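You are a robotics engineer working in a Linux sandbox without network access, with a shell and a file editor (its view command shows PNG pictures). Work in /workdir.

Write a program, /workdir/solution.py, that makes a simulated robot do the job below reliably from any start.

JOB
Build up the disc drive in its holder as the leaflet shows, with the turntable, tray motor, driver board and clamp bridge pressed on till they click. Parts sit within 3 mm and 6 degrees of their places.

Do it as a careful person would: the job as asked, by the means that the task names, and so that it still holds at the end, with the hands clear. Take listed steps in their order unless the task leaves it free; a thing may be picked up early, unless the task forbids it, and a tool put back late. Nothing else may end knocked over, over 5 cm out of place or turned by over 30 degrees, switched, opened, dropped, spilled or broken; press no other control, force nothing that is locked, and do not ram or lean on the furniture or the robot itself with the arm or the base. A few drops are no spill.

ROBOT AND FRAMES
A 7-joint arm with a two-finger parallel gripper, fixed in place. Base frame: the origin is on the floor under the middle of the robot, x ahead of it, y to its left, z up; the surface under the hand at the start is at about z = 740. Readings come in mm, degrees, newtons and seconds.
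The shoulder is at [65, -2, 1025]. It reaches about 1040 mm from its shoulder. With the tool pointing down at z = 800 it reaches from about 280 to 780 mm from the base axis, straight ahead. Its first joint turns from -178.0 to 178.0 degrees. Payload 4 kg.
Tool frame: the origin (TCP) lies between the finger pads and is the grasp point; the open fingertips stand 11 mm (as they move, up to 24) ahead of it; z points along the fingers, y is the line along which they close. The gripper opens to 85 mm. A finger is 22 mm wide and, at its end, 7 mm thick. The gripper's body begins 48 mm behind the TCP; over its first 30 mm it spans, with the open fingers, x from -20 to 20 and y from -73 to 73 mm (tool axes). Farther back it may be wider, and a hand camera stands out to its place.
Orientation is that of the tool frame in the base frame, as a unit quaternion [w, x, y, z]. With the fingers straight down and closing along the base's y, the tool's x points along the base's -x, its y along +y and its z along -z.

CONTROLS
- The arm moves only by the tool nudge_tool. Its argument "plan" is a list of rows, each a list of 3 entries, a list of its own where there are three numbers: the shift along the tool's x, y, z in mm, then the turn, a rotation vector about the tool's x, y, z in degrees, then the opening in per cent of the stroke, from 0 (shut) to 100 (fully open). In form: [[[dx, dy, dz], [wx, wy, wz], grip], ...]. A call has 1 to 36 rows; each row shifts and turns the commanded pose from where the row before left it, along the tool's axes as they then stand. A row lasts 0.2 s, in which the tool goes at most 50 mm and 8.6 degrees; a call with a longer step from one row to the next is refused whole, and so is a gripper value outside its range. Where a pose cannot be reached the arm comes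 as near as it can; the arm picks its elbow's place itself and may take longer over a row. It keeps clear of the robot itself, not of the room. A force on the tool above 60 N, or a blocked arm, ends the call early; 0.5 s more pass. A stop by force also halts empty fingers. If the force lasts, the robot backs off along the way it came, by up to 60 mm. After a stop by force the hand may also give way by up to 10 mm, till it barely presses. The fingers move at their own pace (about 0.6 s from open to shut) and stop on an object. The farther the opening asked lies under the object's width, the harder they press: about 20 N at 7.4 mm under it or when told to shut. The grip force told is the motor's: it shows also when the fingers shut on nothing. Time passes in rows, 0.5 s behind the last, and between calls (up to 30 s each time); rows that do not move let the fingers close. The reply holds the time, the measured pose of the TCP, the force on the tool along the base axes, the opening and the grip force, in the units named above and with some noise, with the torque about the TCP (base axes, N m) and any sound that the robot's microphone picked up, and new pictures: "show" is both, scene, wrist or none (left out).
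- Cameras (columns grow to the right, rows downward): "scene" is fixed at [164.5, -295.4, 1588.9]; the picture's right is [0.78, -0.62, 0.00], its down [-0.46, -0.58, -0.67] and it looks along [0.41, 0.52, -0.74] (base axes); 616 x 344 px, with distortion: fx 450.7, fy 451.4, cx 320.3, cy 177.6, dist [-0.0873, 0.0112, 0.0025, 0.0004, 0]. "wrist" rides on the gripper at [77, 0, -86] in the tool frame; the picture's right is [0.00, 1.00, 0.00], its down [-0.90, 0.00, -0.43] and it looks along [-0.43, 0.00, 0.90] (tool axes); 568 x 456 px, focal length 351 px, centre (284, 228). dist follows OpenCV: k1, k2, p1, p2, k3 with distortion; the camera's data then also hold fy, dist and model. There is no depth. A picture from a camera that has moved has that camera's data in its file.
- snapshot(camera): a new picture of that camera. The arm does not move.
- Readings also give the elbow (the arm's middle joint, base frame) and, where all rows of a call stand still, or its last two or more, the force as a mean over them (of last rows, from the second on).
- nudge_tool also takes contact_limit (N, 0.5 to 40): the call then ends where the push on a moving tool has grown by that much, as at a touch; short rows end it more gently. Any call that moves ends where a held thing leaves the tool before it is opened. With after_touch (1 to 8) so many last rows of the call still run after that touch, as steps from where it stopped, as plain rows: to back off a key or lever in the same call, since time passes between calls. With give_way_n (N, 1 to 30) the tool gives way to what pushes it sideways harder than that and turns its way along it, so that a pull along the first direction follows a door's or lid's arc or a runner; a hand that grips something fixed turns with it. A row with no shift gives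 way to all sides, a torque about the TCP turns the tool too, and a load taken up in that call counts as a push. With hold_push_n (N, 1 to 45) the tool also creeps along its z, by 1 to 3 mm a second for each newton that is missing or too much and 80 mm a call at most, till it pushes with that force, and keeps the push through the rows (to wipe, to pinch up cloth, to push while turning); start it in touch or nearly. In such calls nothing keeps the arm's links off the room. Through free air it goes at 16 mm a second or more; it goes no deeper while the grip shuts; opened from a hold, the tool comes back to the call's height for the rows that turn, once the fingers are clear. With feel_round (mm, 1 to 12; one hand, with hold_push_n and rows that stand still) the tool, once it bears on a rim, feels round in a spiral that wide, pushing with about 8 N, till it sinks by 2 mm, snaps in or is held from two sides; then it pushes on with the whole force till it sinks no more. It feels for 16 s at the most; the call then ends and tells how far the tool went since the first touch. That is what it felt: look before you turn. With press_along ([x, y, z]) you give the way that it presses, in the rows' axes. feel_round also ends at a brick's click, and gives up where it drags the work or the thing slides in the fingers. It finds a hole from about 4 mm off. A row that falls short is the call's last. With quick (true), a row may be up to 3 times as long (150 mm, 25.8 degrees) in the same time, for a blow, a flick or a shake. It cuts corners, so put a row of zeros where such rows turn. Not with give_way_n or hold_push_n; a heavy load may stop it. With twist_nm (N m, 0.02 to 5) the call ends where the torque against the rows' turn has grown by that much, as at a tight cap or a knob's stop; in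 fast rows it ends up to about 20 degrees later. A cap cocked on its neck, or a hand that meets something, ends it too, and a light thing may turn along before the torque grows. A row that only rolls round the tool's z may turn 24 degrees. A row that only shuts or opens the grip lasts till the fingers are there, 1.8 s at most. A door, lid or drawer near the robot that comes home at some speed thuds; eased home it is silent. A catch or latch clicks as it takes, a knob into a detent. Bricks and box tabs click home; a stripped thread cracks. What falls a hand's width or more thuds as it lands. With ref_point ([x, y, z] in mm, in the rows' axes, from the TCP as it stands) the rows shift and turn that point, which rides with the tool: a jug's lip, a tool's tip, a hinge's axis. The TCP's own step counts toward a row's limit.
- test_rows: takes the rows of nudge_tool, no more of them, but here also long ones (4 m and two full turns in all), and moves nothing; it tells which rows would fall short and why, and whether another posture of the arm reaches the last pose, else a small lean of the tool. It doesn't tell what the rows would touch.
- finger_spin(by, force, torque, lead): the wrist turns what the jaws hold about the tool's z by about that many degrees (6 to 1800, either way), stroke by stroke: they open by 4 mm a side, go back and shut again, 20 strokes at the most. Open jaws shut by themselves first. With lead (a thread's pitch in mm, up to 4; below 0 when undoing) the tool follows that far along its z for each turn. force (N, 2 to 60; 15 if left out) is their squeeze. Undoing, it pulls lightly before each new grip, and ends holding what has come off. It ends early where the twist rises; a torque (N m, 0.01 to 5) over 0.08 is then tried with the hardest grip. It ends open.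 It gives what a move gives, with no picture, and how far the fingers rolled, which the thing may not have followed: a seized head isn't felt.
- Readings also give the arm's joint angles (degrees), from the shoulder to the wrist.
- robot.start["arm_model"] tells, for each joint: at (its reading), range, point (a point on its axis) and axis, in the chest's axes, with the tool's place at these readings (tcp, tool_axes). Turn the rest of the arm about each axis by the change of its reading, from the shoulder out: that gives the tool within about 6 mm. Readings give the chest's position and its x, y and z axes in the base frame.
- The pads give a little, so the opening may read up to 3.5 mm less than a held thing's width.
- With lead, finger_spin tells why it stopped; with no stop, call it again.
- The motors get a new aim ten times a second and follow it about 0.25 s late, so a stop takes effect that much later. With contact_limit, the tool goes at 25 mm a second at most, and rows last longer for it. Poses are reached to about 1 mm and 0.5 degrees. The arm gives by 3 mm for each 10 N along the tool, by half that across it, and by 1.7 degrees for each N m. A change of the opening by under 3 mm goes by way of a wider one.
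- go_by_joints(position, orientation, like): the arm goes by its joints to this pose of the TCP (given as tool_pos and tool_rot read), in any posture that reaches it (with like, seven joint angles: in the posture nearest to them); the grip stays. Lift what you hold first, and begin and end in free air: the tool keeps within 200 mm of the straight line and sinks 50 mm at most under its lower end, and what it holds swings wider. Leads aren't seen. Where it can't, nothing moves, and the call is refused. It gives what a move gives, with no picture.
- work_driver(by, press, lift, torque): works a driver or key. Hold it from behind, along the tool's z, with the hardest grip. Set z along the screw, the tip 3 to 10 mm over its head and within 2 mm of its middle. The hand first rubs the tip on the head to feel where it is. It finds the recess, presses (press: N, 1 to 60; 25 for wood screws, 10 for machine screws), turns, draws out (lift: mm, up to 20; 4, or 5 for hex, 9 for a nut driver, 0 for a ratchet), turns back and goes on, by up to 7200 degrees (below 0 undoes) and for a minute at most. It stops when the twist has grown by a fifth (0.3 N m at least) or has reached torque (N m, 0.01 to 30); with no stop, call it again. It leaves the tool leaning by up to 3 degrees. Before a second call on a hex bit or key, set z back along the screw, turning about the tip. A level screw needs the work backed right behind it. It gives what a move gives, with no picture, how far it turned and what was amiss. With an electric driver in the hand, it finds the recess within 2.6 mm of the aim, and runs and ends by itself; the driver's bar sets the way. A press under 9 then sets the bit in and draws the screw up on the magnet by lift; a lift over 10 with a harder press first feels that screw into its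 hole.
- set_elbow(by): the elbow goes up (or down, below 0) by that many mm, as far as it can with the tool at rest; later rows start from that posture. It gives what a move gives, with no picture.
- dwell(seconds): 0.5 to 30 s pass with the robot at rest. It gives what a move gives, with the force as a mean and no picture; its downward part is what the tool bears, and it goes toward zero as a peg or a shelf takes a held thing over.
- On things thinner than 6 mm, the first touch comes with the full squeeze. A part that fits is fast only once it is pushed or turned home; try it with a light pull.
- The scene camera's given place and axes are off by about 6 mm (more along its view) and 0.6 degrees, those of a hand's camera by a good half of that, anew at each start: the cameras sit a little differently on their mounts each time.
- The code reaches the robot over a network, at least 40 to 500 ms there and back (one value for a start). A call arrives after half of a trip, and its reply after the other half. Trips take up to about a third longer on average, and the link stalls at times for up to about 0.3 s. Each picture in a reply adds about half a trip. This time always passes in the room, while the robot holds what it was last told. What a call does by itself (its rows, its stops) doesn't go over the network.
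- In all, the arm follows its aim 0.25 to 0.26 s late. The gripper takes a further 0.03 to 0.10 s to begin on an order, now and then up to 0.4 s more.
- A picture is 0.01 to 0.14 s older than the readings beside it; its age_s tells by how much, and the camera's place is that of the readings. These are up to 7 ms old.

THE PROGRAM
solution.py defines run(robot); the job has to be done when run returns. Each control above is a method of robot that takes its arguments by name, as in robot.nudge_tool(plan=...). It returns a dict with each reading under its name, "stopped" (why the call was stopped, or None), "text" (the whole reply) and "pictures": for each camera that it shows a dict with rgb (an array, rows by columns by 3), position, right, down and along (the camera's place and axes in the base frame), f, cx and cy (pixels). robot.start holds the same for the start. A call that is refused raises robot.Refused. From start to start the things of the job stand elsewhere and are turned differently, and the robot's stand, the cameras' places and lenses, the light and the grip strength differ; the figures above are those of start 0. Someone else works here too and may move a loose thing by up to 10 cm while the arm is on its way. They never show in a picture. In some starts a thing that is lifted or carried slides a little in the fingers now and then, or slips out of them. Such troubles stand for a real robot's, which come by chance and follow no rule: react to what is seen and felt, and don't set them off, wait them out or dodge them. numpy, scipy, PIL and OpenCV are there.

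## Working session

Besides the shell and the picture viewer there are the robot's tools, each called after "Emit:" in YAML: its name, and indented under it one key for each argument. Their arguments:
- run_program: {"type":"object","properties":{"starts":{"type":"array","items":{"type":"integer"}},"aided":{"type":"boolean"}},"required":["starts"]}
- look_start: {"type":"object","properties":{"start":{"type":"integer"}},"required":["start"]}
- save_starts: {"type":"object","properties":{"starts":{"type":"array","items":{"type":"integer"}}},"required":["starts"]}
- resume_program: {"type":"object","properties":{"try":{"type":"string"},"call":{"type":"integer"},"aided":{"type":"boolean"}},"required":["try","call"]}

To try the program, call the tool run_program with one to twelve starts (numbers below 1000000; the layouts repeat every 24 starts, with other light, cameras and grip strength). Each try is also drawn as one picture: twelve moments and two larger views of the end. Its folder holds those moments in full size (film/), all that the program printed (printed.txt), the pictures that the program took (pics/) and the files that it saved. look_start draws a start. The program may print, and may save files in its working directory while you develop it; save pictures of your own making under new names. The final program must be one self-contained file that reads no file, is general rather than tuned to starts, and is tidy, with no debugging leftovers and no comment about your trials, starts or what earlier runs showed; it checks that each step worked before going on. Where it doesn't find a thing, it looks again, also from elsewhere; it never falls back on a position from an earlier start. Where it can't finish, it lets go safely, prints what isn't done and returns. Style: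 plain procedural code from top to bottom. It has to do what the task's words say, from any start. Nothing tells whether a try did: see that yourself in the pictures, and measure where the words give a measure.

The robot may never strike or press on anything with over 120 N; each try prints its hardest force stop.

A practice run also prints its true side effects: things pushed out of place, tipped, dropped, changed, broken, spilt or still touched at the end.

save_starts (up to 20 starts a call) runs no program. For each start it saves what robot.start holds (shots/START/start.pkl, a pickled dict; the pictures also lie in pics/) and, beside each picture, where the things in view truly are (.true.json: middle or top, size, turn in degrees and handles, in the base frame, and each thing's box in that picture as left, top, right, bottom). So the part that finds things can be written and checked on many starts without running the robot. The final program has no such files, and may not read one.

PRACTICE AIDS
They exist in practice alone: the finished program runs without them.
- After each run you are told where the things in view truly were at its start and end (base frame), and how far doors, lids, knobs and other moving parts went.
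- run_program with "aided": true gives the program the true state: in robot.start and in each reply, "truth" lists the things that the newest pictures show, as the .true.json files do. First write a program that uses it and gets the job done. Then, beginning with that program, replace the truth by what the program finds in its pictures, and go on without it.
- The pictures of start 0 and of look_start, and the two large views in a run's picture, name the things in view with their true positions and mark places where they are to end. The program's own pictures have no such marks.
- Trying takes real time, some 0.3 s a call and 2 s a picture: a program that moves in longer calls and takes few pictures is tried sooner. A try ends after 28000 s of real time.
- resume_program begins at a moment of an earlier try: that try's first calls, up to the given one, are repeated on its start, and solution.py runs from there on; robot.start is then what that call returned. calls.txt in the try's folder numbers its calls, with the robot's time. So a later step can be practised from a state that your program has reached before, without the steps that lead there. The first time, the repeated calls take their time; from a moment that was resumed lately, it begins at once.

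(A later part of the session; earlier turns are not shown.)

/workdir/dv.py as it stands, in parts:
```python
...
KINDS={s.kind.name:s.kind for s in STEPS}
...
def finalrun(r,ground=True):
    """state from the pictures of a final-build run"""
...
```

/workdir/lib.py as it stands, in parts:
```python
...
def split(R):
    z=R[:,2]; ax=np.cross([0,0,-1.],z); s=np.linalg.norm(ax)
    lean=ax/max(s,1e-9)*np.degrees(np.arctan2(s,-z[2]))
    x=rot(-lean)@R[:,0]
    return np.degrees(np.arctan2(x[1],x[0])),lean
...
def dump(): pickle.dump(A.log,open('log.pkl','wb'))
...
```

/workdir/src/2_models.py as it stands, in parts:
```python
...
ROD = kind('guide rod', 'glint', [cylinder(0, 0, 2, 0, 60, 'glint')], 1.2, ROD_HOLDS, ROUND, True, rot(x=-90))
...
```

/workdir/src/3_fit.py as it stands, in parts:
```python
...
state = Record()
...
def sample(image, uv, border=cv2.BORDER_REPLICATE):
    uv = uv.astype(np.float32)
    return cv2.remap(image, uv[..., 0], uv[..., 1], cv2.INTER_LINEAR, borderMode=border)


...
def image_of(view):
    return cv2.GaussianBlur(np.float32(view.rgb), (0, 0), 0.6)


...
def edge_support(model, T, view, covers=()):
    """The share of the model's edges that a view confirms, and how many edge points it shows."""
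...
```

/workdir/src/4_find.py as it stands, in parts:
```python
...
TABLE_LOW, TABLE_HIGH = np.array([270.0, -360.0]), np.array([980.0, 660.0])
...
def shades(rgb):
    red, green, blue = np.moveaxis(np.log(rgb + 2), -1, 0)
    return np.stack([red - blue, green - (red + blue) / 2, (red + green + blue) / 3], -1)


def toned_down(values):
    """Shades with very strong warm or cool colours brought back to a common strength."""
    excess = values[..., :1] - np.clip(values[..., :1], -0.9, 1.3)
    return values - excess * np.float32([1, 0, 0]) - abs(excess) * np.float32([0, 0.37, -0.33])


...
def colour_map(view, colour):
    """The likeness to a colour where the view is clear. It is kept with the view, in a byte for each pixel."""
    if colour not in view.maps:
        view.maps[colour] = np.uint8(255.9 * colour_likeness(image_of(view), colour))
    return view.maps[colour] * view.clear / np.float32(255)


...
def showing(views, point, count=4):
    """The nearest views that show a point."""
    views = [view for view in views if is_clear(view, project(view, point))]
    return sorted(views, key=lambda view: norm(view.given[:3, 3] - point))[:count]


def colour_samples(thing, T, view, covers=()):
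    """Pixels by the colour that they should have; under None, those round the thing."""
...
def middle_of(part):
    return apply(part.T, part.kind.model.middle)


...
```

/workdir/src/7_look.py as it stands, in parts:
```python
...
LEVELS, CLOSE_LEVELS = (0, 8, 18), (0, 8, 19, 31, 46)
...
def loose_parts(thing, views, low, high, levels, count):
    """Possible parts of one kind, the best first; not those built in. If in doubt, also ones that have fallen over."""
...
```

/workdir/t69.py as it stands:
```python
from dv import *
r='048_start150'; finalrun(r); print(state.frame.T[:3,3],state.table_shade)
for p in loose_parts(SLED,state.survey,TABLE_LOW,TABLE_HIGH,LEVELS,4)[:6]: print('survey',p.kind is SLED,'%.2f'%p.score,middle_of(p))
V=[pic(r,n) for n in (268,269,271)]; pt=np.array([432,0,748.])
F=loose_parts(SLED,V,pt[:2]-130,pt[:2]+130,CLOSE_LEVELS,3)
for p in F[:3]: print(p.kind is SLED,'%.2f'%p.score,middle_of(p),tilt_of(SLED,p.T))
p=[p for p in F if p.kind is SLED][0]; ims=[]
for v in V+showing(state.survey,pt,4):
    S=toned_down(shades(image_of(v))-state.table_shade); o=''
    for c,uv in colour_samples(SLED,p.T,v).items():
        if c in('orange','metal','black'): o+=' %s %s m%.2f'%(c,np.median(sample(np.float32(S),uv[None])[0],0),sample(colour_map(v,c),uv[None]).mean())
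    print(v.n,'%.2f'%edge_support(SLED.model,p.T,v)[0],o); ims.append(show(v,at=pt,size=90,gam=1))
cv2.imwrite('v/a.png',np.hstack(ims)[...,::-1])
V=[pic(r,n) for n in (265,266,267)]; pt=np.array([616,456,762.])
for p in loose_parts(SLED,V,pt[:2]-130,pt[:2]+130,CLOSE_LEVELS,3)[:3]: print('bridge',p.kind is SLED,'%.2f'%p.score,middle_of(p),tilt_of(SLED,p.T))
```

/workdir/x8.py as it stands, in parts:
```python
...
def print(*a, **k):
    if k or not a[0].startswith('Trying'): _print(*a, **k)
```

```bash
cd /workdir && cat src/2_models.py; cat mk.sh; cat sm2.sh; ls runs | tail -30
```

```text
# ---------------------------------------------------------------- the things of the job
# Each thing's z points up and its y away from the drive's gear end, as it sits in the drive.

SIDES = (-1, 1)


def pin(x, y, radius, z0, z1):
    return [cylinder(x, y, radius, z0, z1 - 2), cylinder(x, y, radius, z1 - 2, z1, top_radius=radius / 2)]


def frame_shapes():
    """The drive frame in its holder; z = 0 is the frame's floor."""
    shapes = [box(0, 0, 163, 185, -8, -2.9, 'metal'), box(0, 0, 124, 168, -2.9, 0, 'black'),
              box(-47, -58, 7.2, 41.5, 0, 8.1, 'white'), disc(-19.25, -58, 13.2, 2.3)]
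    shapes += pin(3, -58, 1.9, 0, 21.1) + pin(30, -58, 2.35, 0, 14.1)
    for a in SIDES:
        shapes += [box(a * 60.6, 0, 2.8, 168, 0, 9, 'black'), box(0, a * 82.6, 124, 2.8, 0, 9, 'black'),
                   box(a * 54, -4, 9.7, 13.9, 0, 38.9, 'black'),
                   box(a * 66.6, 0, 5.6, 24, -2.9, 6.1, 'white'), box(0, a * 88.6, 16, 5.6, -2.9, 6.1, 'white')]
        shapes += pin(a * 54, -4, 2.4, 38.9, 46.9) + pin(a * 38, -20, 2.4, 0, 20.1) + pin(a * 38, 68, 2.4, 0, 20.1)
        for b in SIDES:
            shapes += [box(a * 66.6, b * 77.9, 5.6, 27, -2.9, 6.1, 'white'), disc(a * 75.9, b * 54.4, 4, -2.2),
                       box(a * 54.4, b * 88.6, 16, 5.6, -2.9, 6.1, 'white')]
    return shapes


def deck_shapes():
    shapes = [box(0, 0, 92.2, 104.1, 0, 2, 'metal'), patch(0, 20, 21.8, 41.8, 2),
              cylinder(0, -28, 13, 2, 11, 'olive'), cylinder(0, -28, 1.9, 11, 18)]
    for a in SIDES:
        shapes += [disc(a * 38, b * 44, 3, 2) for b in SIDES]
        shapes += [box(a * 17, y, 9.9, 7.6, 2, 10.8, 'black') for y in (-8, 48)]
    return shapes


def bridge_shapes():
    shapes = [box(0, 0, 122.3, 34.1, 0, 3, 'metal'), disc(0, 0, 8.5, 3)]
    for a in SIDES:
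        shapes += [disc(a * 54, 0, 2.7, 3), patch(a * 32, 0, 17.9, 9.8, 3), box(0, a * 16.3, 92, 1.5, 3, 8.7, 'metal')]
    return shapes


def damper_shapes(colour):
    return [cylinder(0, 0, 7.3, 0, 4.5, colour), cylinder(0, 0, 5.2, 1, 9.9, colour),
            cylinder(0, 0, 7.3, 6.4, 10.9, colour), disc(0, 0, 2.65, 10.9), disc(0, 0, 2.65, 0)]


def kind(name, colour, shapes, step, holds=(), turns=(0,), reversible=False, lying=np.eye(3)):
    """A kind of thing and the colour that marks it. turns: turns about its z that leave it the same;
    reversible: either end may be up; lying: how it usually rests."""
    return Record(name=name, colour=colour, model=make_model(shapes, step), step=step, holds=holds, turns=turns,
                  reversible=reversible, lying=lying)


def hold(at, width, depths, angles, pitch=0, roll=0, asides=(0, 6, -6), flat=False):
    """A way to grip: the point between the pads, the width there, how far the fingertips go past that
    point, the headings of the tool's x in the thing's frame, the tool's pitch and roll to its z, and how
    far off their middle the pads may grip. At what is flat, the fingertips have to touch the ground."""
    return Record(at=np.array(at, float), width=width, depths=depths, angles=angles, pitch=pitch, roll=roll,
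                  asides=asides, flat=flat)


def fallen(thing, lying, colour):
    """The same kind of thing when it has fallen over, and the colour that marks it then."""
    return Record(**{**vars(thing), 'lying': lying, 'colour': colour})


ROUND = tuple(range(0, 360, 10))
ALONG_X, ALONG_Y = (90, 270), (0, 180)

FRAME = kind('drive frame', 'black', frame_shapes(), 3.0)
GREY_BOARD = kind('grey parts board', 'grey', [box(0, 0, 188, 238, -8, 0, 'grey'), cylinder(0, -35, 1.7, 0, 13.5)]
                  + [box(55 + a * 2.6, 85, 2.5, 43, 0, 10.6) for a in SIDES]
                  + [box(x, y, 5.7, 12, 0, 10) for x in (-68.3, -22.3) for y in (68.3, 102.3)], 3.0)
DARK_BOARD = kind('dark parts board', 'black', [box(0, 0, 149, 239, -8, 0, 'black')]
                  + [box(a * 44, 64, 7.8, 37.5, 0, 9.8) for a in SIDES]
                  + [box(a * 26, -50, 7.8, 90, 0, 9.8) for a in SIDES], 4.0)

LEAFLET = kind('leaflet', 'white', [box(0, 156, 440, 316, -2, 3, 'white')], 6.0, lying=rot(x=59))

DAMPER_HOLDS = [hold((0, 0, 5.45), 14.6, (4, 2.5, 1, -0.5), ROUND),
                hold((0, 0, 5.45), 10.9, (3, 0, -2.8), ROUND, roll=90)]
ORANGE_DAMPER = kind('orange damper', 'orange', damper_shapes('orange'), 1.0, DAMPER_HOLDS, ROUND, True)
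BLUE_DAMPER = kind('blue damper', 'blue', damper_shapes('blue'), 1.0, DAMPER_HOLDS, ROUND, True)
DECK = kind('motor deck', 'olive', deck_shapes(), 2.0, [hold((0, -28, 6.5), 26, (3.3, 2.3, 0.5), ALONG_Y),
                                                        hold((0, -8, 6.5), 43.9, (3.3, 2.3, 0.5), ALONG_X)])
ROD_HOLDS = ([hold((0, 0, z), 4, (1.3, 0.5), (0, 180), pitch=90, flat=True) for z in (30, 20, 10)]
             + [hold((0, 0, 30), 4, (1.3,), (0, 20, 30, 150, 160, 180, 200, 210, 330, 340), pitch=90, flat=True),
                hold((0, 0, 30), 60, (1.2,), ROUND, roll=90, asides=(9, -9), flat=True)])
ROD = kind('guide rod', 'glint', [cylinder(0, 0, 2, 0, 60, 'glint')], 1.2, ROD_HOLDS, ROUND, True, rot(x=-90))
SLED = kind('laser sled', 'orange',
            [box(0, 0, 29.4, 21.5, 0, 5.9, 'metal'), box(0, 0, 45.8, 21.6, 5.9, 11.6, 'metal'),
             box(0, -2.5, 17.4, 13.4, 11.6, 14.9, 'black'), patch(0, 8, 40.3, 5.8, 11.6, 'orange'),
             disc(0, -3.5, 3, 14.9, 'blue')], 1.3,
            [hold((0, 0, 8.7), 21.6, (5, 3), ALONG_Y), hold((0, 0, 8.7), 45.8, (5, 3), ALONG_X)])
TURNTABLE = kind('turntable', 'black',
                 [cylinder(0, 0, 14.6, 0, 7.6, 'black'), disc(0, 0, 11.5, 7.6, 'black'),
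                  cylinder(0, 0, 7.5, 7.6, 11.7, 'grey', 5.5)], 1.3,
                 [hold((0, 0, 3.8), 29.2, (2.6, 1.4), ROUND)], ROUND)
LARGE_GEAR = kind('large gear', 'white',
                  [cylinder(0, 0, 20, 0, 7, 'white'), cylinder(0, 0, 6.8, 7, 11.8, 'white'),
                   disc(0, 0, 2.75, 11.8), disc(0, 0, 2.75, 0)], 1.3,
                  [hold((0, 0, 9.4), 13.6, (1.6,), ROUND), hold((0, 0, 3.5), 38, (2.3, 1.2), ROUND)], ROUND)
TRAY_MOTOR = kind('tray motor', 'olive',
                  [cylinder(0, 0, 11.9, 0, 11, 'olive'), cylinder(0, 0, 4.85, 13.3, 19.1, 'yellow')], 1.1,
                  [hold((0, 0, 5.5), 23.8, (2, 0.5), ROUND)], ROUND)
DOUBLE_GEAR = kind('double gear', 'yellow',
                   [cylinder(0, 0, 6.9, 0, 13, 'yellow'), cylinder(0, 0, 18, 13, 19.1, 'yellow'),
                    disc(0, 0, 2.1, 19.1), disc(0, 0, 2.1, 0)], 1.3,
                   [hold((0, 0, 16), 34, (4, 2.5), ROUND)], ROUND)
DRIVER_BOARD = kind('driver board', 'green',
                    [box(0, 0, 1.6, 36.2, 0, 28, 'green'), box(2.9, 10, 4.2, 12, 20.5, 27.3, 'white'),
                     box(1.9, -7, 2.2, 12, 10.5, 22, 'black')], 1.2,
                    [hold((0, 0, 21), 36, (6, 3), ALONG_Y)]
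                    + [hold((0, 0, 23), 36, (3, 1, -1), ALONG_Y, pitch=a * 90, flat=True) for a in SIDES])
BRIDGE = kind('clamp bridge', 'metal', bridge_shapes(), 2.0, [hold((0, 0, 4.3), 34, (5.5, 3.2), ALONG_Y)], (0, 180))
CLAMPER = kind('disc clamper', 'white',
               [cylinder(0, 0, 7.3, 0, 5, 'white'), cylinder(0, 0, 13, 5, 18.1, 'white'),
                cylinder(0, 0, 13, 18.1, 19.1, 'white', 12), disc(0, 0, 8, 19.1, 'metal')], 1.2,
               [hold((0, 0, 12), 26, (5, 3), ROUND)], ROUND)

FALLEN = ([fallen(SLED, rot(x=turn), 'metal') for turn in (90, -90, 180)]
          + [fallen(DRIVER_BOARD, rot(y=turn), 'green') for turn in (90, -90)])


def step(thing, seat, entry, clicks=False):
    """A step of the leaflet: the seat in the frame, and how far over the seat the part first engages."""
    return Record(kind=thing, seat=seat, entry=entry, clicks=clicks)


STEPS = [step(BLUE_DAMPER, pose((-38, 68, 0)), 20), step(BLUE_DAMPER, pose((38, 68, 0)), 20),
         step(ORANGE_DAMPER, pose((-38, -20, 0)), 20), step(ORANGE_DAMPER, pose((38, -20, 0)), 20),
         step(DECK, pose((0, 24, 11)), 9),
         step(ROD, pose((-17, 14, 19), rot(x=-90)), 5), step(ROD, pose((17, 14, 19), rot(x=-90)), 5),
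         step(SLED, pose((0, 44, 15.3)), 6),
         step(TURNTABLE, pose((0, -4, 23)), 6, True),
         step(LARGE_GEAR, pose((30, -58, 0)), 14), step(TRAY_MOTOR, pose((-19.25, -58, 0)), 2.5, True),
         step(DOUBLE_GEAR, pose((3, -58, 0)), 21),
         step(DRIVER_BOARD, pose((-47, -58, 0)), 8, True),
         step(BRIDGE, pose((0, -4, 39)), 8, True),
         step(CLAMPER, pose((0, -4, 37)), 5)]


# ---------------------------------------------------------------- the hand

STROKE = 85.0
PAD_WIDTH, PAD_THICKNESS = 22.0, 6.7
CAMERA_IN_TOOL = pose((76.8, 0, -86), rot(y=-25.5) @ rot(z=90))


def fingertip(gap):
    """How far the fingertips stand ahead of the TCP at this opening."""
    return float(np.interp(gap, [0, 12, 25, 38, 51, 68, 85], [24.1, 24.2, 23.9, 22.8, 20.8, 16.6, 11]))


def finger_shapes(gap, inner_gap=None):
    """Pads and links at an opening; with inner_gap, the pads sweep on to that one."""
    inner_gap = gap if inner_gap is None else inner_gap
    tip, inner, outer = fingertip(gap), inner_gap / 2, gap / 2 + PAD_THICKNESS
    shapes = []
    for a in SIDES:
        shapes += [box(0, a * (outer + inner) / 2, PAD_WIDTH, outer - inner, tip - 37.5, fingertip(inner_gap)),
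                   box(0, a * (outer + 3.5), 16, 7, tip - 37.5, tip - 10),
                   box(0, a * (gap / 2 + 13), 36, 25, tip - 70, tip - 35),
                   box(0, a * (gap / 4 + 36), 26, 28, -70, tip - 46)]
    return shapes


BODY_SHAPES = [box(0, 0, 40, 146, -78, -48), box(12, 0, 126, 100, -200, -78), box(77, 0, 48, 48, -125, -68),
               box(0, 0, 100, 100, -360, -200)]


def surface_points(shapes, step):
    points = []
    for s in shapes:
        last = np.ceil((s.high - s.low) / step).astype(int)
        index = np.array(list(np.ndindex(*last + 1)))
        points.append(s.low + index[((index == 0) | (index == last)).any(1)] / last * (s.high - s.low))
    return np.vstack(points)


@lru_cache(None)
def pad_points(gap, inner_gap):
    return surface_points(finger_shapes(gap, inner_gap)[::4], 2.8)


@lru_cache(None)
def hand_points(gap, inner_gap):
    """Points all over the hand, while the fingers move between two openings."""
    return np.vstack([pad_points(gap, inner_gap), surface_points(finger_shapes(gap), 8),
                      surface_points(BODY_SHAPES, 20)])


#!/bin/bash
# with arguments: development build; without: the final program
if [ $# -gt 0 ]; then cat src/[0-9]*.py "$@" > solution.py
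else cat src/[0-9]*.py | grep -v -E '^ *(say|keep)\(' | python -c "import sys; print(sys.stdin.read().rstrip())" > solution.py; fi
#!/bin/bash
# one line per attempt
for r in "$@"; do for d in runs/${r}*; do echo "== $d"; python - $d/say.txt <<'P'
import sys,re
out=[]; tr=''
num=lambda s:[float(x) for x in re.findall(r'-?\d+\.?\d*',s)]
for l in open(sys.argv[1]):
    l=re.sub(r' +',' ',l.rstrip()); c,rest=l.split(':')[0],l.split(' ',1)[1]
    if rest.startswith('truth'):
        v=num(rest); tr=' TR d%.0f t%.0f/%.0f'%((v[0]**2+v[1]**2+v[2]**2)**.5,v[3],v[4])
    elif ' cost ' in l and ' tilt ' in l:
        m=re.match(r'(\D+) (-?[\d.]+) (\[.*?\]) tilt ([\d.]+) cost (\S+) (\w+) (\S+) (\S+) (\S+) (.*)',rest); p=num(m[3]); q=num(m[10])
        out.append('%s %s s%s (%.0f,%.0f,%.0f) t%.0f%s c%.0f %s l%.0f>%.0f'%(c,m[1].split()[-1],m[2][1:],*p,float(m[4]),tr,float(m[5]),'seat' if m[6]=='True' else 'ASIDE',(q[1]**2+q[2]**2)**.5,(q[5]**2+q[6]**2)**.5)); tr=''
    elif not out: continue
    elif rest.startswith('down') and 'True' in rest: out[-1]+=' dn%.0f'%num(rest)[2]
    elif rest.startswith('shut') and num(rest)[0]<1: out[-1]+=' EMPTY'
    elif rest.startswith('pushed'): out[-1]+=' p%.0f'%num(rest)[3]
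    elif rest.startswith('pressed'): out[-1]+=' P'
    elif rest.startswith('NOTE'): out[-1]+=' '+rest[5:]
    elif rest.startswith('seated'): out[-1]+=' ok?'+rest.split()[1]
    elif 'pop' in rest: out[-1]+=' POP'
    elif re.search('MISHAP|TROUBLE|Error|File ',l) and 'test drop' not in l: out[-1]+=' !'+c+' '+re.sub('MISHAP |the ','',rest)[-42:]
for o in out:
    if re.search(r'!|ASIDE|change|slid|POP| p\d.* p\d| c\d\d| t\d\d| t[7-9]|TR d[3-9]|TR d\d\d',o): print(o)
print('attempts',len(out),l[:50])
P
done; done
042_start2
042_start4
042_start7
042_start9
043_start4
044_start4
045_start4
046_start4
047_start116
047_start117
047_start118
047_start119
047_start121
047_start128
047_start140
047_start141
047_start142
047_start148
048_start149
048_start150
048_start151
048_start154
048_start155
048_start156
048_start158
048_start159
048_start160
048_start161
048_start162
048_start163
```

```bash
cd /workdir && cat src/8_job.py; cat ed.py
```

```text
# ---------------------------------------------------------------- handling the parts

def holds_part(grip):
    return max(grip.width - 5, 1.5) < state.reading['finger_gap'] < grip.width + 1.7


def check_held(grip):
    if not holds_part(grip):
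        raise Mishap('the %s is not between the fingers' % grip.kind.name)


def let_go(spare=RELEASE_SPARE):
    """Opens the fingers a little and draws them up."""
    move(gap=state.reading['finger_gap'] + 2 * spare, rest=4)
    ease_off()
    move(shifted(state.tool, UP * 30), shift=8, rest=1, picture=True)


def pad_axes(grip):
    """Axes between the pads: y is the closing line, and z points as nearly down as it can."""
    y = state.tool[:3, 1]
    x = unit(np.cross(UP, y))
    return pose(apply(state.tool, grip.at), np.c_[x, y, np.cross(x, y)])


def fit_in_hand(grip, T, view, sideways):
    """Fits the held part to a view; it may be off by `sideways` along the pads, and by little else."""
    slack = (sideways, 0.3, 0.05, 0.3 + abs(grip.roll), 0.3, 0.5)
    fitted = fit(grip.kind.model, T, [view], (4, 3, 2, 1.5), slack, pad_axes(grip))
    keep('hand', grip=inv(state.tool) @ fitted, kind=grip.kind.name)
    say('in hand', state.reading['finger_gap'], edge_support(grip.kind.model, fitted, view)[0], (inv(pad_axes(grip)) @ fitted @ inv(state.tool @ grip.in_hand) @ pad_axes(grip))[:3, 3])
    grip.in_hand = inv(state.tool) @ fitted


def allow_for_slide(grip):
    """Looks whether the held part has slid down in the fingers, and by how much. It must not have turned as well."""
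    thing, view, T = grip.kind, take_view(True), state.tool @ grip.in_hand
    along, across, down = pad_axes(grip)[:3, :3].T

    def likeness(T):
        return edge_support(thing.model, T, view)[0] * (colour_match(thing, T, view, ()) + 0.1)

    slides = [shifted(T, slide * down) for slide in np.arange(-1, 8.1, 0.5)]
    slid = max(slides, key=likeness)
    if not grip.flat and likeness(slid) > 1.25 * max(map(likeness, slides[:5])):
        turns = [shifted(turned(thing, S, rot(*angle * across)), aside * along)
                 for S, angle, aside in product(slides[2::4], range(-40, 41, 10), np.arange(-3, 3.1, 1.5))]
        askew = max(turns, key=likeness)
        askew = fit(thing.model, askew, [view], (3, 2, 1.5), (2, 0.3, 2, 0.3, 10, 0.5), pad_axes(grip))
        say('NOTE slid', (slid - T)[:3, 3] @ down, likeness(askew) / likeness(slid))
        if likeness(askew) > 1.25 * likeness(slid) and thing is not DRIVER_BOARD:
            grip.in_hand = inv(state.tool) @ askew
            raise Mishap('the %s has turned in the fingers' % thing.name)
        T = slid
    fit_in_hand(grip, T, view, 0.05)


def check_unmoved(part):
    """Raises a mishap, once for each place, if the last picture does not show a part on the table where it was seen."""
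    seen = agreement(part.kind, part.T, [take_view()], state.covers)
    say('before grip', seen)
    keep('before', kind=part.kind.name, T=part.T)
    doubted = any(norm(middle_of(part) - point) < 2 for point in state.doubted)
    if seen < 0.2 * part.score and not doubted and not in_frame(middle_of(part)[:2]):
        state.doubted.append(middle_of(part))
        raise Mishap('the %s is no longer where it was seen' % part.kind.name)


def way_back(part, grip):
    """The direction from which the hand comes to a part.

    At the deck, the pads have to pass between its blocks. Their very edges come in slantwise, into a corner.
    """
    x, y, z = grip.start[:3, :3].T
    if grip.flat:
        return unit(-z - x * 0.5 * np.sign(grip.at[0]) * (abs(grip.at[0]) > 8))
    up = part.T[:3, 2] if grip.kind is DECK else UP
    return unit(up - y * (up @ y))


def free_rod_end(grip):
    """A rod that lies askew with one end in a block binds there and would lift the deck. This swings it straight."""
    seats = [T for step in STEPS if step.kind is ROD for T in both_ways(ROD, seat_of(step))]
    for T, seat in product(both_ways(ROD, state.tool @ grip.in_hand), seats):
        end, along = apply(T, UP * 3), T[:3, 2]
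        if norm(end - apply(seat, UP * 3)) < 6 and angle_between(along, seat[:3, 2]) < 25:
            turns = [turn_onto(along, way * [1, 1, 0] + 0.13 * UP) for way in (along, seat[:3, 2])]
            say('NOTE swing', *turns, state.reading['moment'])
            move(*(pose(end, rot(*turn)) @ shifted(state.tool, -end) for turn in turns), shift=2, rest=1)
            say('swung', state.reading['force'], state.reading['moment'])
            return


def pick(part, grip):
    """Grips a part and lifts it. The fingertips advance as they shut."""
    T, back = grip.start, way_back(part, grip)
    travel(shifted(T, back * 26), gap=grip.width + 2 * grip.spare, rest=2, picture=True)
    check_unmoved(part)
    state.failed_grips.append(T)
    move(shifted(T, back * 16), shift=10)
    settle(shifted(T, back * 16))
    advance = (fingertip(grip.width) - fingertip(state.gap)) * grip.flat
    touched = not move(shifted(T, -back * (4 / back[2] + advance) * grip.flat), shift=4, contact_limit=3)
    say('down', touched, state.tool[:3, 3] - T[:3, 3])
    if touched and grip.flat and state.tool[2, 3] < T[2, 3] + 3:
        press(4, 1)
    elif not touched and not grip.flat and state.tool[2, 3] > T[2, 3] + 0.7:
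        move(shifted(state.tool, back * (T[2, 3] - state.tool[2, 3])), contact_limit=3)
    if (state.tool[:3, 3] - T[:3, 3]) @ back + advance > 2.2:
        move(shifted(state.tool, back * 25), shift=8)
        raise Mishap('the fingers met something on the way down')
    move(shifted(state.tool, back * advance), gap=0, rest=4, picture=True)
    say('shut', state.reading['finger_gap'], state.reading['force'])
    check_held(grip)
    grip.in_hand[:3, 3] += [1, 0, 1] * apply(inv(state.tool), T[:3, 3])
    fit_in_hand(grip, state.tool @ grip.in_hand, take_view(True), 0.05 if grip.flat else 0.7)
    if grip.kind is ROD:
        free_rod_end(grip)
    if in_frame(middle_of(part)[:2]):
        ease_off()
        move(shifted(state.tool, UP * 8), shift=1.5, give_way_n=1)
    move(shifted(state.tool, UP * 30), shift=6)
    check_held(grip)
    state.failed_grips.pop()


def carry(grip, over):
    """Takes the held part to over where it is to end: low and slowly, so that it does not tumble if it slips."""
    goal = shifted(grip.end @ inv(grip.in_hand), UP * over)
    points = np.vstack([apply(grip.in_hand, grip.kind.model.points), hand_points(grip.width, grip.width)])
    hanging = max(-(points @ T[2, :3]).min() for T in (state.tool, goal))
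    travel(goal, CARRY_CLEARANCE + hanging, shift=20, rest=1, picture=True)
    check_held(grip)
    allow_for_slide(grip)


def set_down(grip):
    """Sets the held part down outside the drive and lets go."""
    carry(grip, 18)
    T = grip.end @ inv(grip.in_hand)
    move(shifted(T, -UP * 4), shift=3, contact_limit=3)
    say('aside', state.tool[:3, 3] - T[:3, 3])
    let_go(6)


def give_up_hold():
    """Lowers whatever is still held until it rests, and lets go."""
    if state.gap == 0 and state.reading['finger_gap'] > 1.5:
        move(shifted(state.tool, UP * (state.table_z - state.tool[2, 3])), shift=5, contact_limit=3)
    let_go()


def drag(plan):
    """Draws a part along under the shut fingertips."""
    travel(shifted(plan.start, UP * 25), gap=0, rest=3)
    move(shifted(plan.start, UP * 10), shift=6)
    settle(shifted(plan.start, UP * 10))
    if not move(shifted(plan.start, -UP * 4), shift=3, contact_limit=3) and state.tool[2, 3] < plan.start[2, 3] + 3:
        press(4, 1)
        move(shifted(state.tool, plan.way), shift=4, contact_limit=10)
    say('dragged', (state.tool - plan.start)[:3, 3], plan.way, state.reading['force'])
    move(shifted(state.tool, UP * 30), shift=6)
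    state.failed_grips.append(plan.start)


def clicked():
    """Whether the last sound was that of a catch taking."""
    return state.sounds[-1:] == ['snap']


def near_enough(step):
    """How far over its seat a part may seem to be when it has found its way in."""
    return 1.7 if step.kind is ROD else 2.7


def insert(step, grip):
    """Lowers the held part into its seat, feeling for the way in; gives how far it stays over the seat."""
    T = grip.end @ inv(grip.in_hand)

    def left():
        return 0.0 if clicked() else state.tool[2, 3] - T[2, 3]

    move(shifted(T, UP * (step.entry + 2)), shift=5)
    settle(shifted(T, UP * (step.entry + 2)))
    state.sounds.append('start')
    move(shifted(T, -UP * 3), shift=3, contact_limit=4)
    say('lowered', state.tool[:3, 3] - T[:3, 3], state.reading['force'])
    check_held(grip)
    before = np.inf
    while (2.5 if step.clicks else 1.2) < left() < before - 2:
        before = left()
        press(6, 2)
        say('pushed', 6, state.tool[:3, 3] - T[:3, 3], state.reading['force'])
    if left() > (2.5 if step.clicks else near_enough(step)):
        check_held(grip)
        press(8, 2, feel_round=3)
        say('pushed', 8, state.tool[:3, 3] - T[:3, 3], state.reading['force'])
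    if norm(state.reading['force']) > 7:
        press(3, 2)
    ease_off()
    return left()


def build_in(step, grip):
    """Carries the held part to its seat, puts it in and lets go; gives how far it stayed over the seat.

    After a miss it tries anew. A part that is stuck on its pin is not pulled: the frame would come with it.
    Nothing guides the sled along its rods, so its place is trimmed before it is let go.
    """
    for _ in range(3):
        carry(grip, step.entry + 14)
        left = insert(step, grip)
        centred = norm((state.tool @ grip.in_hand - grip.end)[:2, 3]) < 2.8
        if left < near_enough(step) or left < step.entry - 4 and centred:
            if step.kind is SLED:
                settle(shifted(grip.end @ inv(grip.in_hand), UP * (left + 0.5)))
                say('trimmed', (state.tool @ grip.in_hand - grip.end)[:3, 3])
            let_go()
            return left
        move(shifted(state.tool, UP * (step.entry + 6)), shift=4)
    raise Mishap('the %s would not go in' % step.kind.name)


def press_home(step, left=0.0):
    """Presses on a part with the fingertips, harder each time, until it clicks or is down. They straddle a pin."""
    seat, gap = seat_of(step), 6 * (step.entry > 12)
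    top = np.r_[apply(seat, step.kind.holds[0].at)[:2], apply(seat, step.kind.model.corners)[:, 2].max()]
    turns = [tool_turn(heading(state.frame.T[:3, 0]) + psi, pitch) for psi in (0, 180, 90, 270) for pitch in (0, 8, 16)]
    obstacles = widened(state.ground.heights)
    T = min((pose(top + UP - R[:, 2] * fingertip(gap), R) for R in turns),
            key=lambda T: stance_cost(T, obstacles, gap, 0, np.inf) + 5 * norm(T[:2, 2]))
    travel(shifted(T, UP * (left + 20)), gap=gap, rest=3)
    move(shifted(T, UP * (left + 6)), shift=5)
    settle(shifted(T, UP * (left + 6)))
    state.sounds.append('start')
    for force in (5, 10, 20):
        move(shifted(T, -UP * 18), shift=2, contact_limit=force)
        say('pressed', force, state.tool[:3, 3] - T[:3, 3])
        if clicked() if step.clicks else state.tool[2, 3] < T[2, 3]:
            break
    move(shifted(T, UP * 30), shift=6, rest=1, picture=True)


def is_in_seat(step, T):
    """Whether a part in this pose sits well within what the job allows."""
    thing, seat = step.kind, seat_of(step)
    if thing is ROD:
        ends = np.outer((2, 58), UP)
        return any(norm(apply(A, ends) - apply(seat, ends), axis=1).max() < 2.6 for A in both_ways(ROD, T))
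    off = apply(T, thing.model.middle) - apply(seat, thing.model.middle)
    turns = range(0, 360, 2) if thing.turns is ROUND else thing.turns
    aligned = any(is_near(A @ pose(R=rot(z=turn)), seat, np.inf, 5) for A in both_ways(thing, T) for turn in turns)
    return aligned and norm(off * [1, 1, 0.7]) < (2.0 if thing is SLED else 2.5)


def rod_ends_show(seat, views):
    """Whether a bright rod's end shows in each of the two black blocks of a seat."""
    across = np.arange(-4.5, 4.6, 0.5)
    for end in ((2, 3, 4), (56, 57, 58)):
        points = apply(seat, [[(x, 0, z) for z in end] for x in across]) + 1.8 * UP
        lights = [shades(sample(image_of(view), project(view, points)))[..., 2].mean(1) for view in views]
        if all(light[7:12].max() - max(light[:5].min(), light[-5:].min()) < 0.7 for light in lights):
            return False
    return True


def looks_seated(step):
    """Looks at the part just let go from two sides, and says whether it lies in its seat."""
    thing, seat = step.kind, seat_of(step)
    middle, views = apply(seat, thing.model.middle), [take_view()]
    keep('released', kind=thing.name, T=seat)
    psi = split_turn(state.tool)[0]
    poses = [camera_at(middle, 170, psi + side, pitch) for pitch in (8, 20, -8) for side in (70, -70)]
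    views.append(view_from(min(poses, key=lambda T: (grazes(T), not reachable(T), abs(last_joint(T)) > 100))))
    keep('seat', kind=thing.name, T=seat)
    if thing is ROD:
        say('seated', rod_ends_show(seat, views))
        return rod_ends_show(seat, views)
    T = fit_near(thing, seat, views)
    support = np.mean([edge_support(thing.model, T, view, state.covers)[0] for view in views])
    say('seated', support, agreement(thing, T, views, state.covers), (apply(T, thing.model.middle) - middle) @ state.frame.T[:3, :3], rotvec(T[:3, :3] @ seat[:3, :3].T))
    return support > 0.4 and is_in_seat(step, T)


def make_sure(step, left):
    """Checks a part that has been put in, and presses it home if it stands high or has not clicked."""
    seated = looks_seated(step)
    if (step.clicks and not clicked()) if seated else left > 1.7:
        press_home(step, left)
        seated = looks_seated(step)
    if not seated:
        raise Mishap('the %s is not seen in its seat' % step.kind.name)
    if step.clicks and not clicked():
        raise Mishap('the %s did not click' % step.kind.name)


def recover(part, grip):
    """After a mishap: puts down whatever is still held. Gives the point near which the part should be."""
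    if grip and state.gap == 0:
        move(rest=3)
        if holds_part(grip):
            spot = end_aside(grip.kind, grip.width, inv(grip.in_hand), widened(state.ground.heights))[1]
            grip.end = part.T if spot is None or grip.kind is DRIVER_BOARD else spot
            with suppress(Mishap):
                set_down(grip)
    point = np.r_[apply(state.tool, UP * fingertip(state.gap))[:2], state.table_z + 8]
    give_up_hold()
    return point


def install(step):
    """Does one step of the leaflet, and goes at it anew after a mishap."""
    hint, state.failed_grips, state.doubted, state.mishaps = None, [], [], 0
    state.frame_views = view_frame() if step.kind in ON_DECK else []
    if state.frame_views:
        measure_deck(state.frame_views)
    for _ in range(12):
        part = grip = None
        try:
            straighten_arm()
            part = locate(step.kind, hint)
            if not step.clicks and is_in_seat(step, part.T):
                return
            grip = choose_grip(step.kind, part, seat_of(step))
            if grip is None:
                raise Trouble('the %s cannot be reached' % step.kind.name)
            freeing = plan_drag(part) if grip.cost > CRAMPED else None
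            if freeing and freeing.cost < grip.cost - CRAMPED / 2:
                say('NOTE drag', step.kind.name, middle_of(part), grip.cost, freeing.cost)
                drag(freeing)
                hint = middle_of(part) + freeing.way * 0.7
                continue
            say(step.kind.name, part.score, middle_of(part), 'tilt', tilt_of(part.kind, part.T), 'cost', grip.cost, grip.to_seat, grip.width, grip.spare, grip.roll, split_turn(grip.start), split_turn(grip.end @ inv(grip.in_hand)))
            straighten_arm()
            pick(part, grip)
            if not grip.to_seat:
                set_down(grip)
                hint = state.free_spot
                continue
            return make_sure(step, build_in(step, grip))
        except Mishap as mishap:
            say('MISHAP', mishap)
            print('Trying again:', mishap)
            state.mishaps += 1
            hint = recover(part, grip)
    raise Trouble('the %s could not be put in' % step.kind.name)


def secure_catches(done):
    """Presses once more on the parts that have clicked in before and can still be got at."""
    covered = any(step.kind is BRIDGE for step in done)
    for step in done[:-1]:
        if step.clicks and not (covered and step.kind is TURNTABLE):
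            press_home(step)


def begin(robot):
    state.robot, state.gap, state.table_z, state.deck_shift = robot, STROKE, 740.0, np.zeros(3)
    state.sounds, state.placed, state.offsets, state.leaflet = [], [], [], []
    note(robot.start)
    map_table()
    say('frame', state.frame.T[:3, 3], heading(state.frame.T[:3, 0]), len(state.boards), 'spot', state.free_spot)


def steps_left():
    return STEPS[len(state.placed):]


def run(robot):
    try:
        begin(robot)
        for step in steps_left():
            state.sounds = []
            install(step)
            state.placed.append(Record(kind=step.kind, T=seat_of(step)))
            state.covers.append(state.placed[-1])
            add_to_ground(state.placed[-1])
            if state.sounds.count('snap') - state.sounds.count('pop') < step.clicks:
                secure_catches(STEPS[:len(state.placed)])
        print('The drive is built up.')
    except (Trouble, Mishap, robot.Refused) as trouble:
        say('TROUBLE', trouble)
        print('Stopped, because %s. Not built in: %s.'
              % (trouble, ', '.join(step.kind.name for step in steps_left()) or 'nothing'))
    give_up_hold()
    move(at_travel_height(state.tool))


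def edit(p,*pairs):
    p='/workdir/'+p; s=open(p).read()
    for a,b in zip(pairs[::2],pairs[1::2]):
        assert a in s,(p,a[:60])
        s=s.replace(a,b)
    open(p,'w').write(s)
def redef(p,name,text):
    """replaces the top-level def `name` (with decorators kept) by text"""
    import re
    p='/workdir/'+p; s=open(p).read()
    i=s.index('def '+name+'('); m=re.search(r'\n\n\n(?=\S)|\n*\Z',s[i:])
    open(p,'w').write(s[:i]+text.strip('\n')+s[i+m.start():] if text.strip() else s[:i]+s[i+m.end():])
```

```bash
cd /workdir && ls runs/048_start150 | head -20; ls runs/048_start150/pics | head -8; ls runs/048_start150/pics | wc -l; cat runs/048_start150/printed.txt; cat runs/048_start150/pics/001_wrist.json; head -5 runs/048_start150/calls.txt | cut -c1-250; df -h /workdir | tail -1
```

```text
calls.txt
film
film.png
pics
printed.txt
solution.py
000_scene.json
000_scene.png
000_wrist.json
000_wrist.png
003_wrist.json
003_wrist.png
004_wrist.json
004_wrist.png
988
Trying again: a move ended early (stopped in row 7: the held thing left the tool; the commanded pose is now the measured one)
Trying again: the fingers met something on the way down
Trying again: the laser sled is no longer where it was seen
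Trying again: the fingers met something on the way down
Trying again: the laser sled is not between the fingers
Stopped, because the laser sled could not be put in. Not built in: laser sled, turntable, large gear, tray motor, double gear, driver board, clamp bridge, disc clamper.
1 8.4 s go_by_joints
2 9.6 s nudge_tool
3 11.5 s nudge_tool
4 13.4 s nudge_tool
5 14.4 s set_elbow
/dev/vda        252G   23G   59G  28% /cat: runs/048_start150/pics/001_wrist.json: No such file or directory
```

```bash
cd /workdir && export OMP_NUM_THREADS=1 OPENBLAS_NUM_THREADS=1; time python t69.py
```

```text
[569.12 249.61 747.77] [-0.32  0.1   4.86]
survey False 0.27 [609.75 404.64 756.89]
survey False 0.26 [625.47 435.69 758.62]
survey True 0.22 [430.98  -0.42 747.23]
survey False 0.22 [608.96 493.17 764.42]
survey False 0.21 [608.76 489.52 758.62]
survey False 0.19 [605.12 475.6  760.9 ]
True 0.27 [431.06  -0.67 747.23] 3.980819765399356e-05
False 0.15 [534.43 119.1  757.73] 146.8387926543247
False 0.10 [524.55 -36.13 785.04] 75.68681582461346
268 0.56  black [ 0.3  -0.05 -0.69] m0.76 metal [ 0.32 -0.04  0.09] m0.67 orange [ 0.9  -0.09  0.14] m0.18
269 0.62  black [ 0.3  -0.05 -0.66] m0.82 metal [ 0.32 -0.04 -0.01] m0.69 orange [ 1.03 -0.07 -0.09] m0.70
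271 0.54  black [ 0.31 -0.06 -0.39] m0.75 metal [ 0.31 -0.05  0.35] m0.70 orange [ 0.88 -0.09  0.28] m0.03
17 0.63  black [ 0.28 -0.05 -0.52] m0.65 metal [ 0.32 -0.04  0.15] m0.68 orange [ 0.89 -0.09  0.04] m0.24
4 0.69  black [ 0.28 -0.05 -0.3 ] m0.65 metal [ 0.32 -0.05  0.4 ] m0.73 orange [ 0.82 -0.09  0.32] m0.08
16 0.55  black [ 0.29 -0.06 -0.3 ] m0.56 metal [ 0.31 -0.05  0.33] m0.63 orange [ 0.8  -0.09  0.31] m0.00
5 0.63  black [ 0.3  -0.06 -0.32] m0.48 metal [ 0.31 -0.05  0.32] m0.64 orange [ 0.99 -0.07  0.25] m0.56
bridge False 0.26 [631.84 472.98 766.33] 88.39140685186412
bridge False 0.24 [635.62 327.78 759.28] 164.46755511011304
bridge False 0.24 [604.19 326.75 752.31] 179.99991633018266
real	0m31.397s
user	0m31.581s
sys	0m0.343s
```

```bash
cd /workdir && export OMP_NUM_THREADS=1 OPENBLAS_NUM_THREADS=1; cat > t70.py <<'E'
from dv import *
for r in sys.argv[1:]:
    finalrun(r); out={}; line=r[4:]
    for name,K in KINDS.items():
        if K is ROD: continue
        state.mishaps=0
        F=loose_parts(K,state.survey,TABLE_LOW,TABLE_HIGH,LEVELS,4)
        p=[p for p in F if p.kind is K][0]; rows=[]
        for v in showing(state.survey,middle_of(p),4):
            S=toned_down(shades(image_of(v))-state.table_shade)
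            t=(abs(S[...,0])<.06)&(S[...,2]>-.8)
            if t.mean()>.03: S[...,2]-=np.median(S[t,2])
            uv=colour_samples(K,p.T,v,state.covers).get(K.colour)
            if uv is not None: rows.append(np.r_[np.median(sample(np.float32(S),uv[None])[0],0),sample(colour_map(v,K.colour),uv[None]).mean(),edge_support(K.model,p.T,v,state.covers)[0]])
        out[name]=(p.T,p.score,[(q.kind is K,q.score,q.T) for q in F],np.array(rows))
        line+=' %s %.2f'%(name.split()[0][:3]+name.split()[-1][:2],p.score)
    pickle.dump(out,open(f'v/col_{r}.pkl','wb')); print(line,flush=True); colour_map.cache_clear()
E
R=($(ls runs | grep -E '^04[78]_')); (python t70.py ${R[@]:0:11} > v/c1.txt 2>&1 &  python t70.py ${R[@]:11} > v/c2.txt 2>&1; wait); cat v/c1.txt v/c2.txt
```

```text
start116 bluda 0.68 orada 0.84 motde 0.33 lassl 0.62 turtu 0.79 large 0.77 tramo 0.70 douge 0.92 dribo 0.67 clabr 0.56 discl 0.69
start117 bluda 0.79 orada 0.84 motde 0.72 lassl 0.62 turtu 0.69 large 0.53 tramo 0.67 douge 0.91 dribo 0.59 clabr 0.64 discl 0.64
start118 bluda 0.82 orada 0.84 motde 0.73 lassl 0.46 turtu 0.68 large 0.54 tramo 0.56 douge 0.89 dribo 0.57 clabr 0.44 discl 0.55
start119 bluda 0.82 orada 0.80 motde 0.58 lassl 0.47 turtu 0.69 large 0.87 tramo 0.48 douge 0.95 dribo 0.61 clabr 0.57 discl 0.58
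start121 bluda 0.83 orada 0.82 motde 0.55 lassl 0.59 turtu 0.74 large 0.87 tramo 0.66 douge 0.89 dribo 0.55 clabr 0.58 discl 0.66
start128 bluda 0.80 orada 0.83 motde 0.72 lassl 0.33 turtu 0.80 large 0.62 tramo 0.64 douge 0.95 dribo 0.53 clabr 0.54 discl 0.35
start140 bluda 0.80 orada 0.85 motde 0.77 lassl 0.44 turtu 0.67 large 0.76 tramo 0.62 douge 0.91 dribo 0.57 clabr 0.45 discl 0.72
start141 bluda 0.78 orada 0.82 motde 0.68 lassl 0.57 turtu 0.58 large 0.82 tramo 0.59 douge 0.86 dribo 0.47 clabr 0.41 discl 0.67
start142 bluda 0.80 orada 0.81 motde 0.68 lassl 0.52 turtu 0.61 large 0.81 tramo 0.59 douge 0.82 dribo 0.45 clabr 0.40 discl 0.60
start148 bluda 0.80 orada 0.84 motde 0.77 lassl 0.67 turtu 0.68 large 0.89 tramo 0.61 douge 0.91 dribo 0.65 clabr 0.49 discl 0.63
start149 bluda 0.79 orada 0.87 motde 0.69 lassl 0.43 turtu 0.74 large 0.88 tramo 0.65 douge 0.89 dribo 0.55 clabr 0.45 discl 0.61
start150 bluda 0.75 orada 0.79 motde 0.43 lassl 0.22 turtu 0.57 large 0.80 tramo 0.49 douge 0.86 dribo 0.48 clabr 0.30 discl 0.54
start151 bluda 0.84 orada 0.80 motde 0.73 lassl 0.40 turtu 0.66 large 0.59 tramo 0.59 douge 0.93 dribo 0.63 clabr 0.43 discl 0.77
start154 bluda 0.83 orada 0.83 motde 0.73 lassl 0.37 turtu 0.73 large 0.59 tramo 0.58 douge 0.91 dribo 0.52 clabr 0.44 discl 0.41
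start155 bluda 0.83 orada 0.85 motde 0.95 lassl 0.47 turtu 0.68 large 0.83 tramo 0.57 douge 0.91 dribo 0.68 clabr 0.61 discl 0.68
start156 bluda 0.77 orada 0.82 motde 0.70 lassl 0.32 turtu 0.62 large 0.86 tramo 0.64 douge 0.88 dribo 0.51 clabr 0.55 discl 0.44
start158 bluda 0.81 orada 0.75 motde 0.58 lassl 0.46 turtu 0.62 large 0.70 tramo 0.60 douge 0.91 dribo 0.64 clabr 0.51 discl 0.64
start159 bluda 0.81 orada 0.81 motde 0.69 lassl 0.57 turtu 0.68 large 0.88 tramo 0.44 douge 0.97 dribo 0.71 clabr 0.67 discl 0.61
start160 bluda 0.81 orada 0.82 motde 0.68 lassl 0.42 turtu 0.77 large 0.83 tramo 0.53 douge 0.89 dribo 0.63 clabr 0.51 discl 0.64
start161 bluda 0.81 orada 0.87 motde 0.72 lassl 0.68 turtu 0.77 large 0.93 tramo 0.58 douge 0.91 dribo 0.63 clabr 0.52 discl 0.62
start162 bluda 0.78 orada 0.84 motde 0.71 lassl 0.36 turtu 0.65 large 0.88 tramo 0.60 douge 0.85 dribo 0.50 clabr 0.40 discl 0.68
start163 bluda 0.82 orada 0.86 motde 0.73 lassl 0.62 turtu 0.76 large 0.53 tramo 0.55 douge 0.94 dribo 0.60 clabr 0.44 discl 0.40
```

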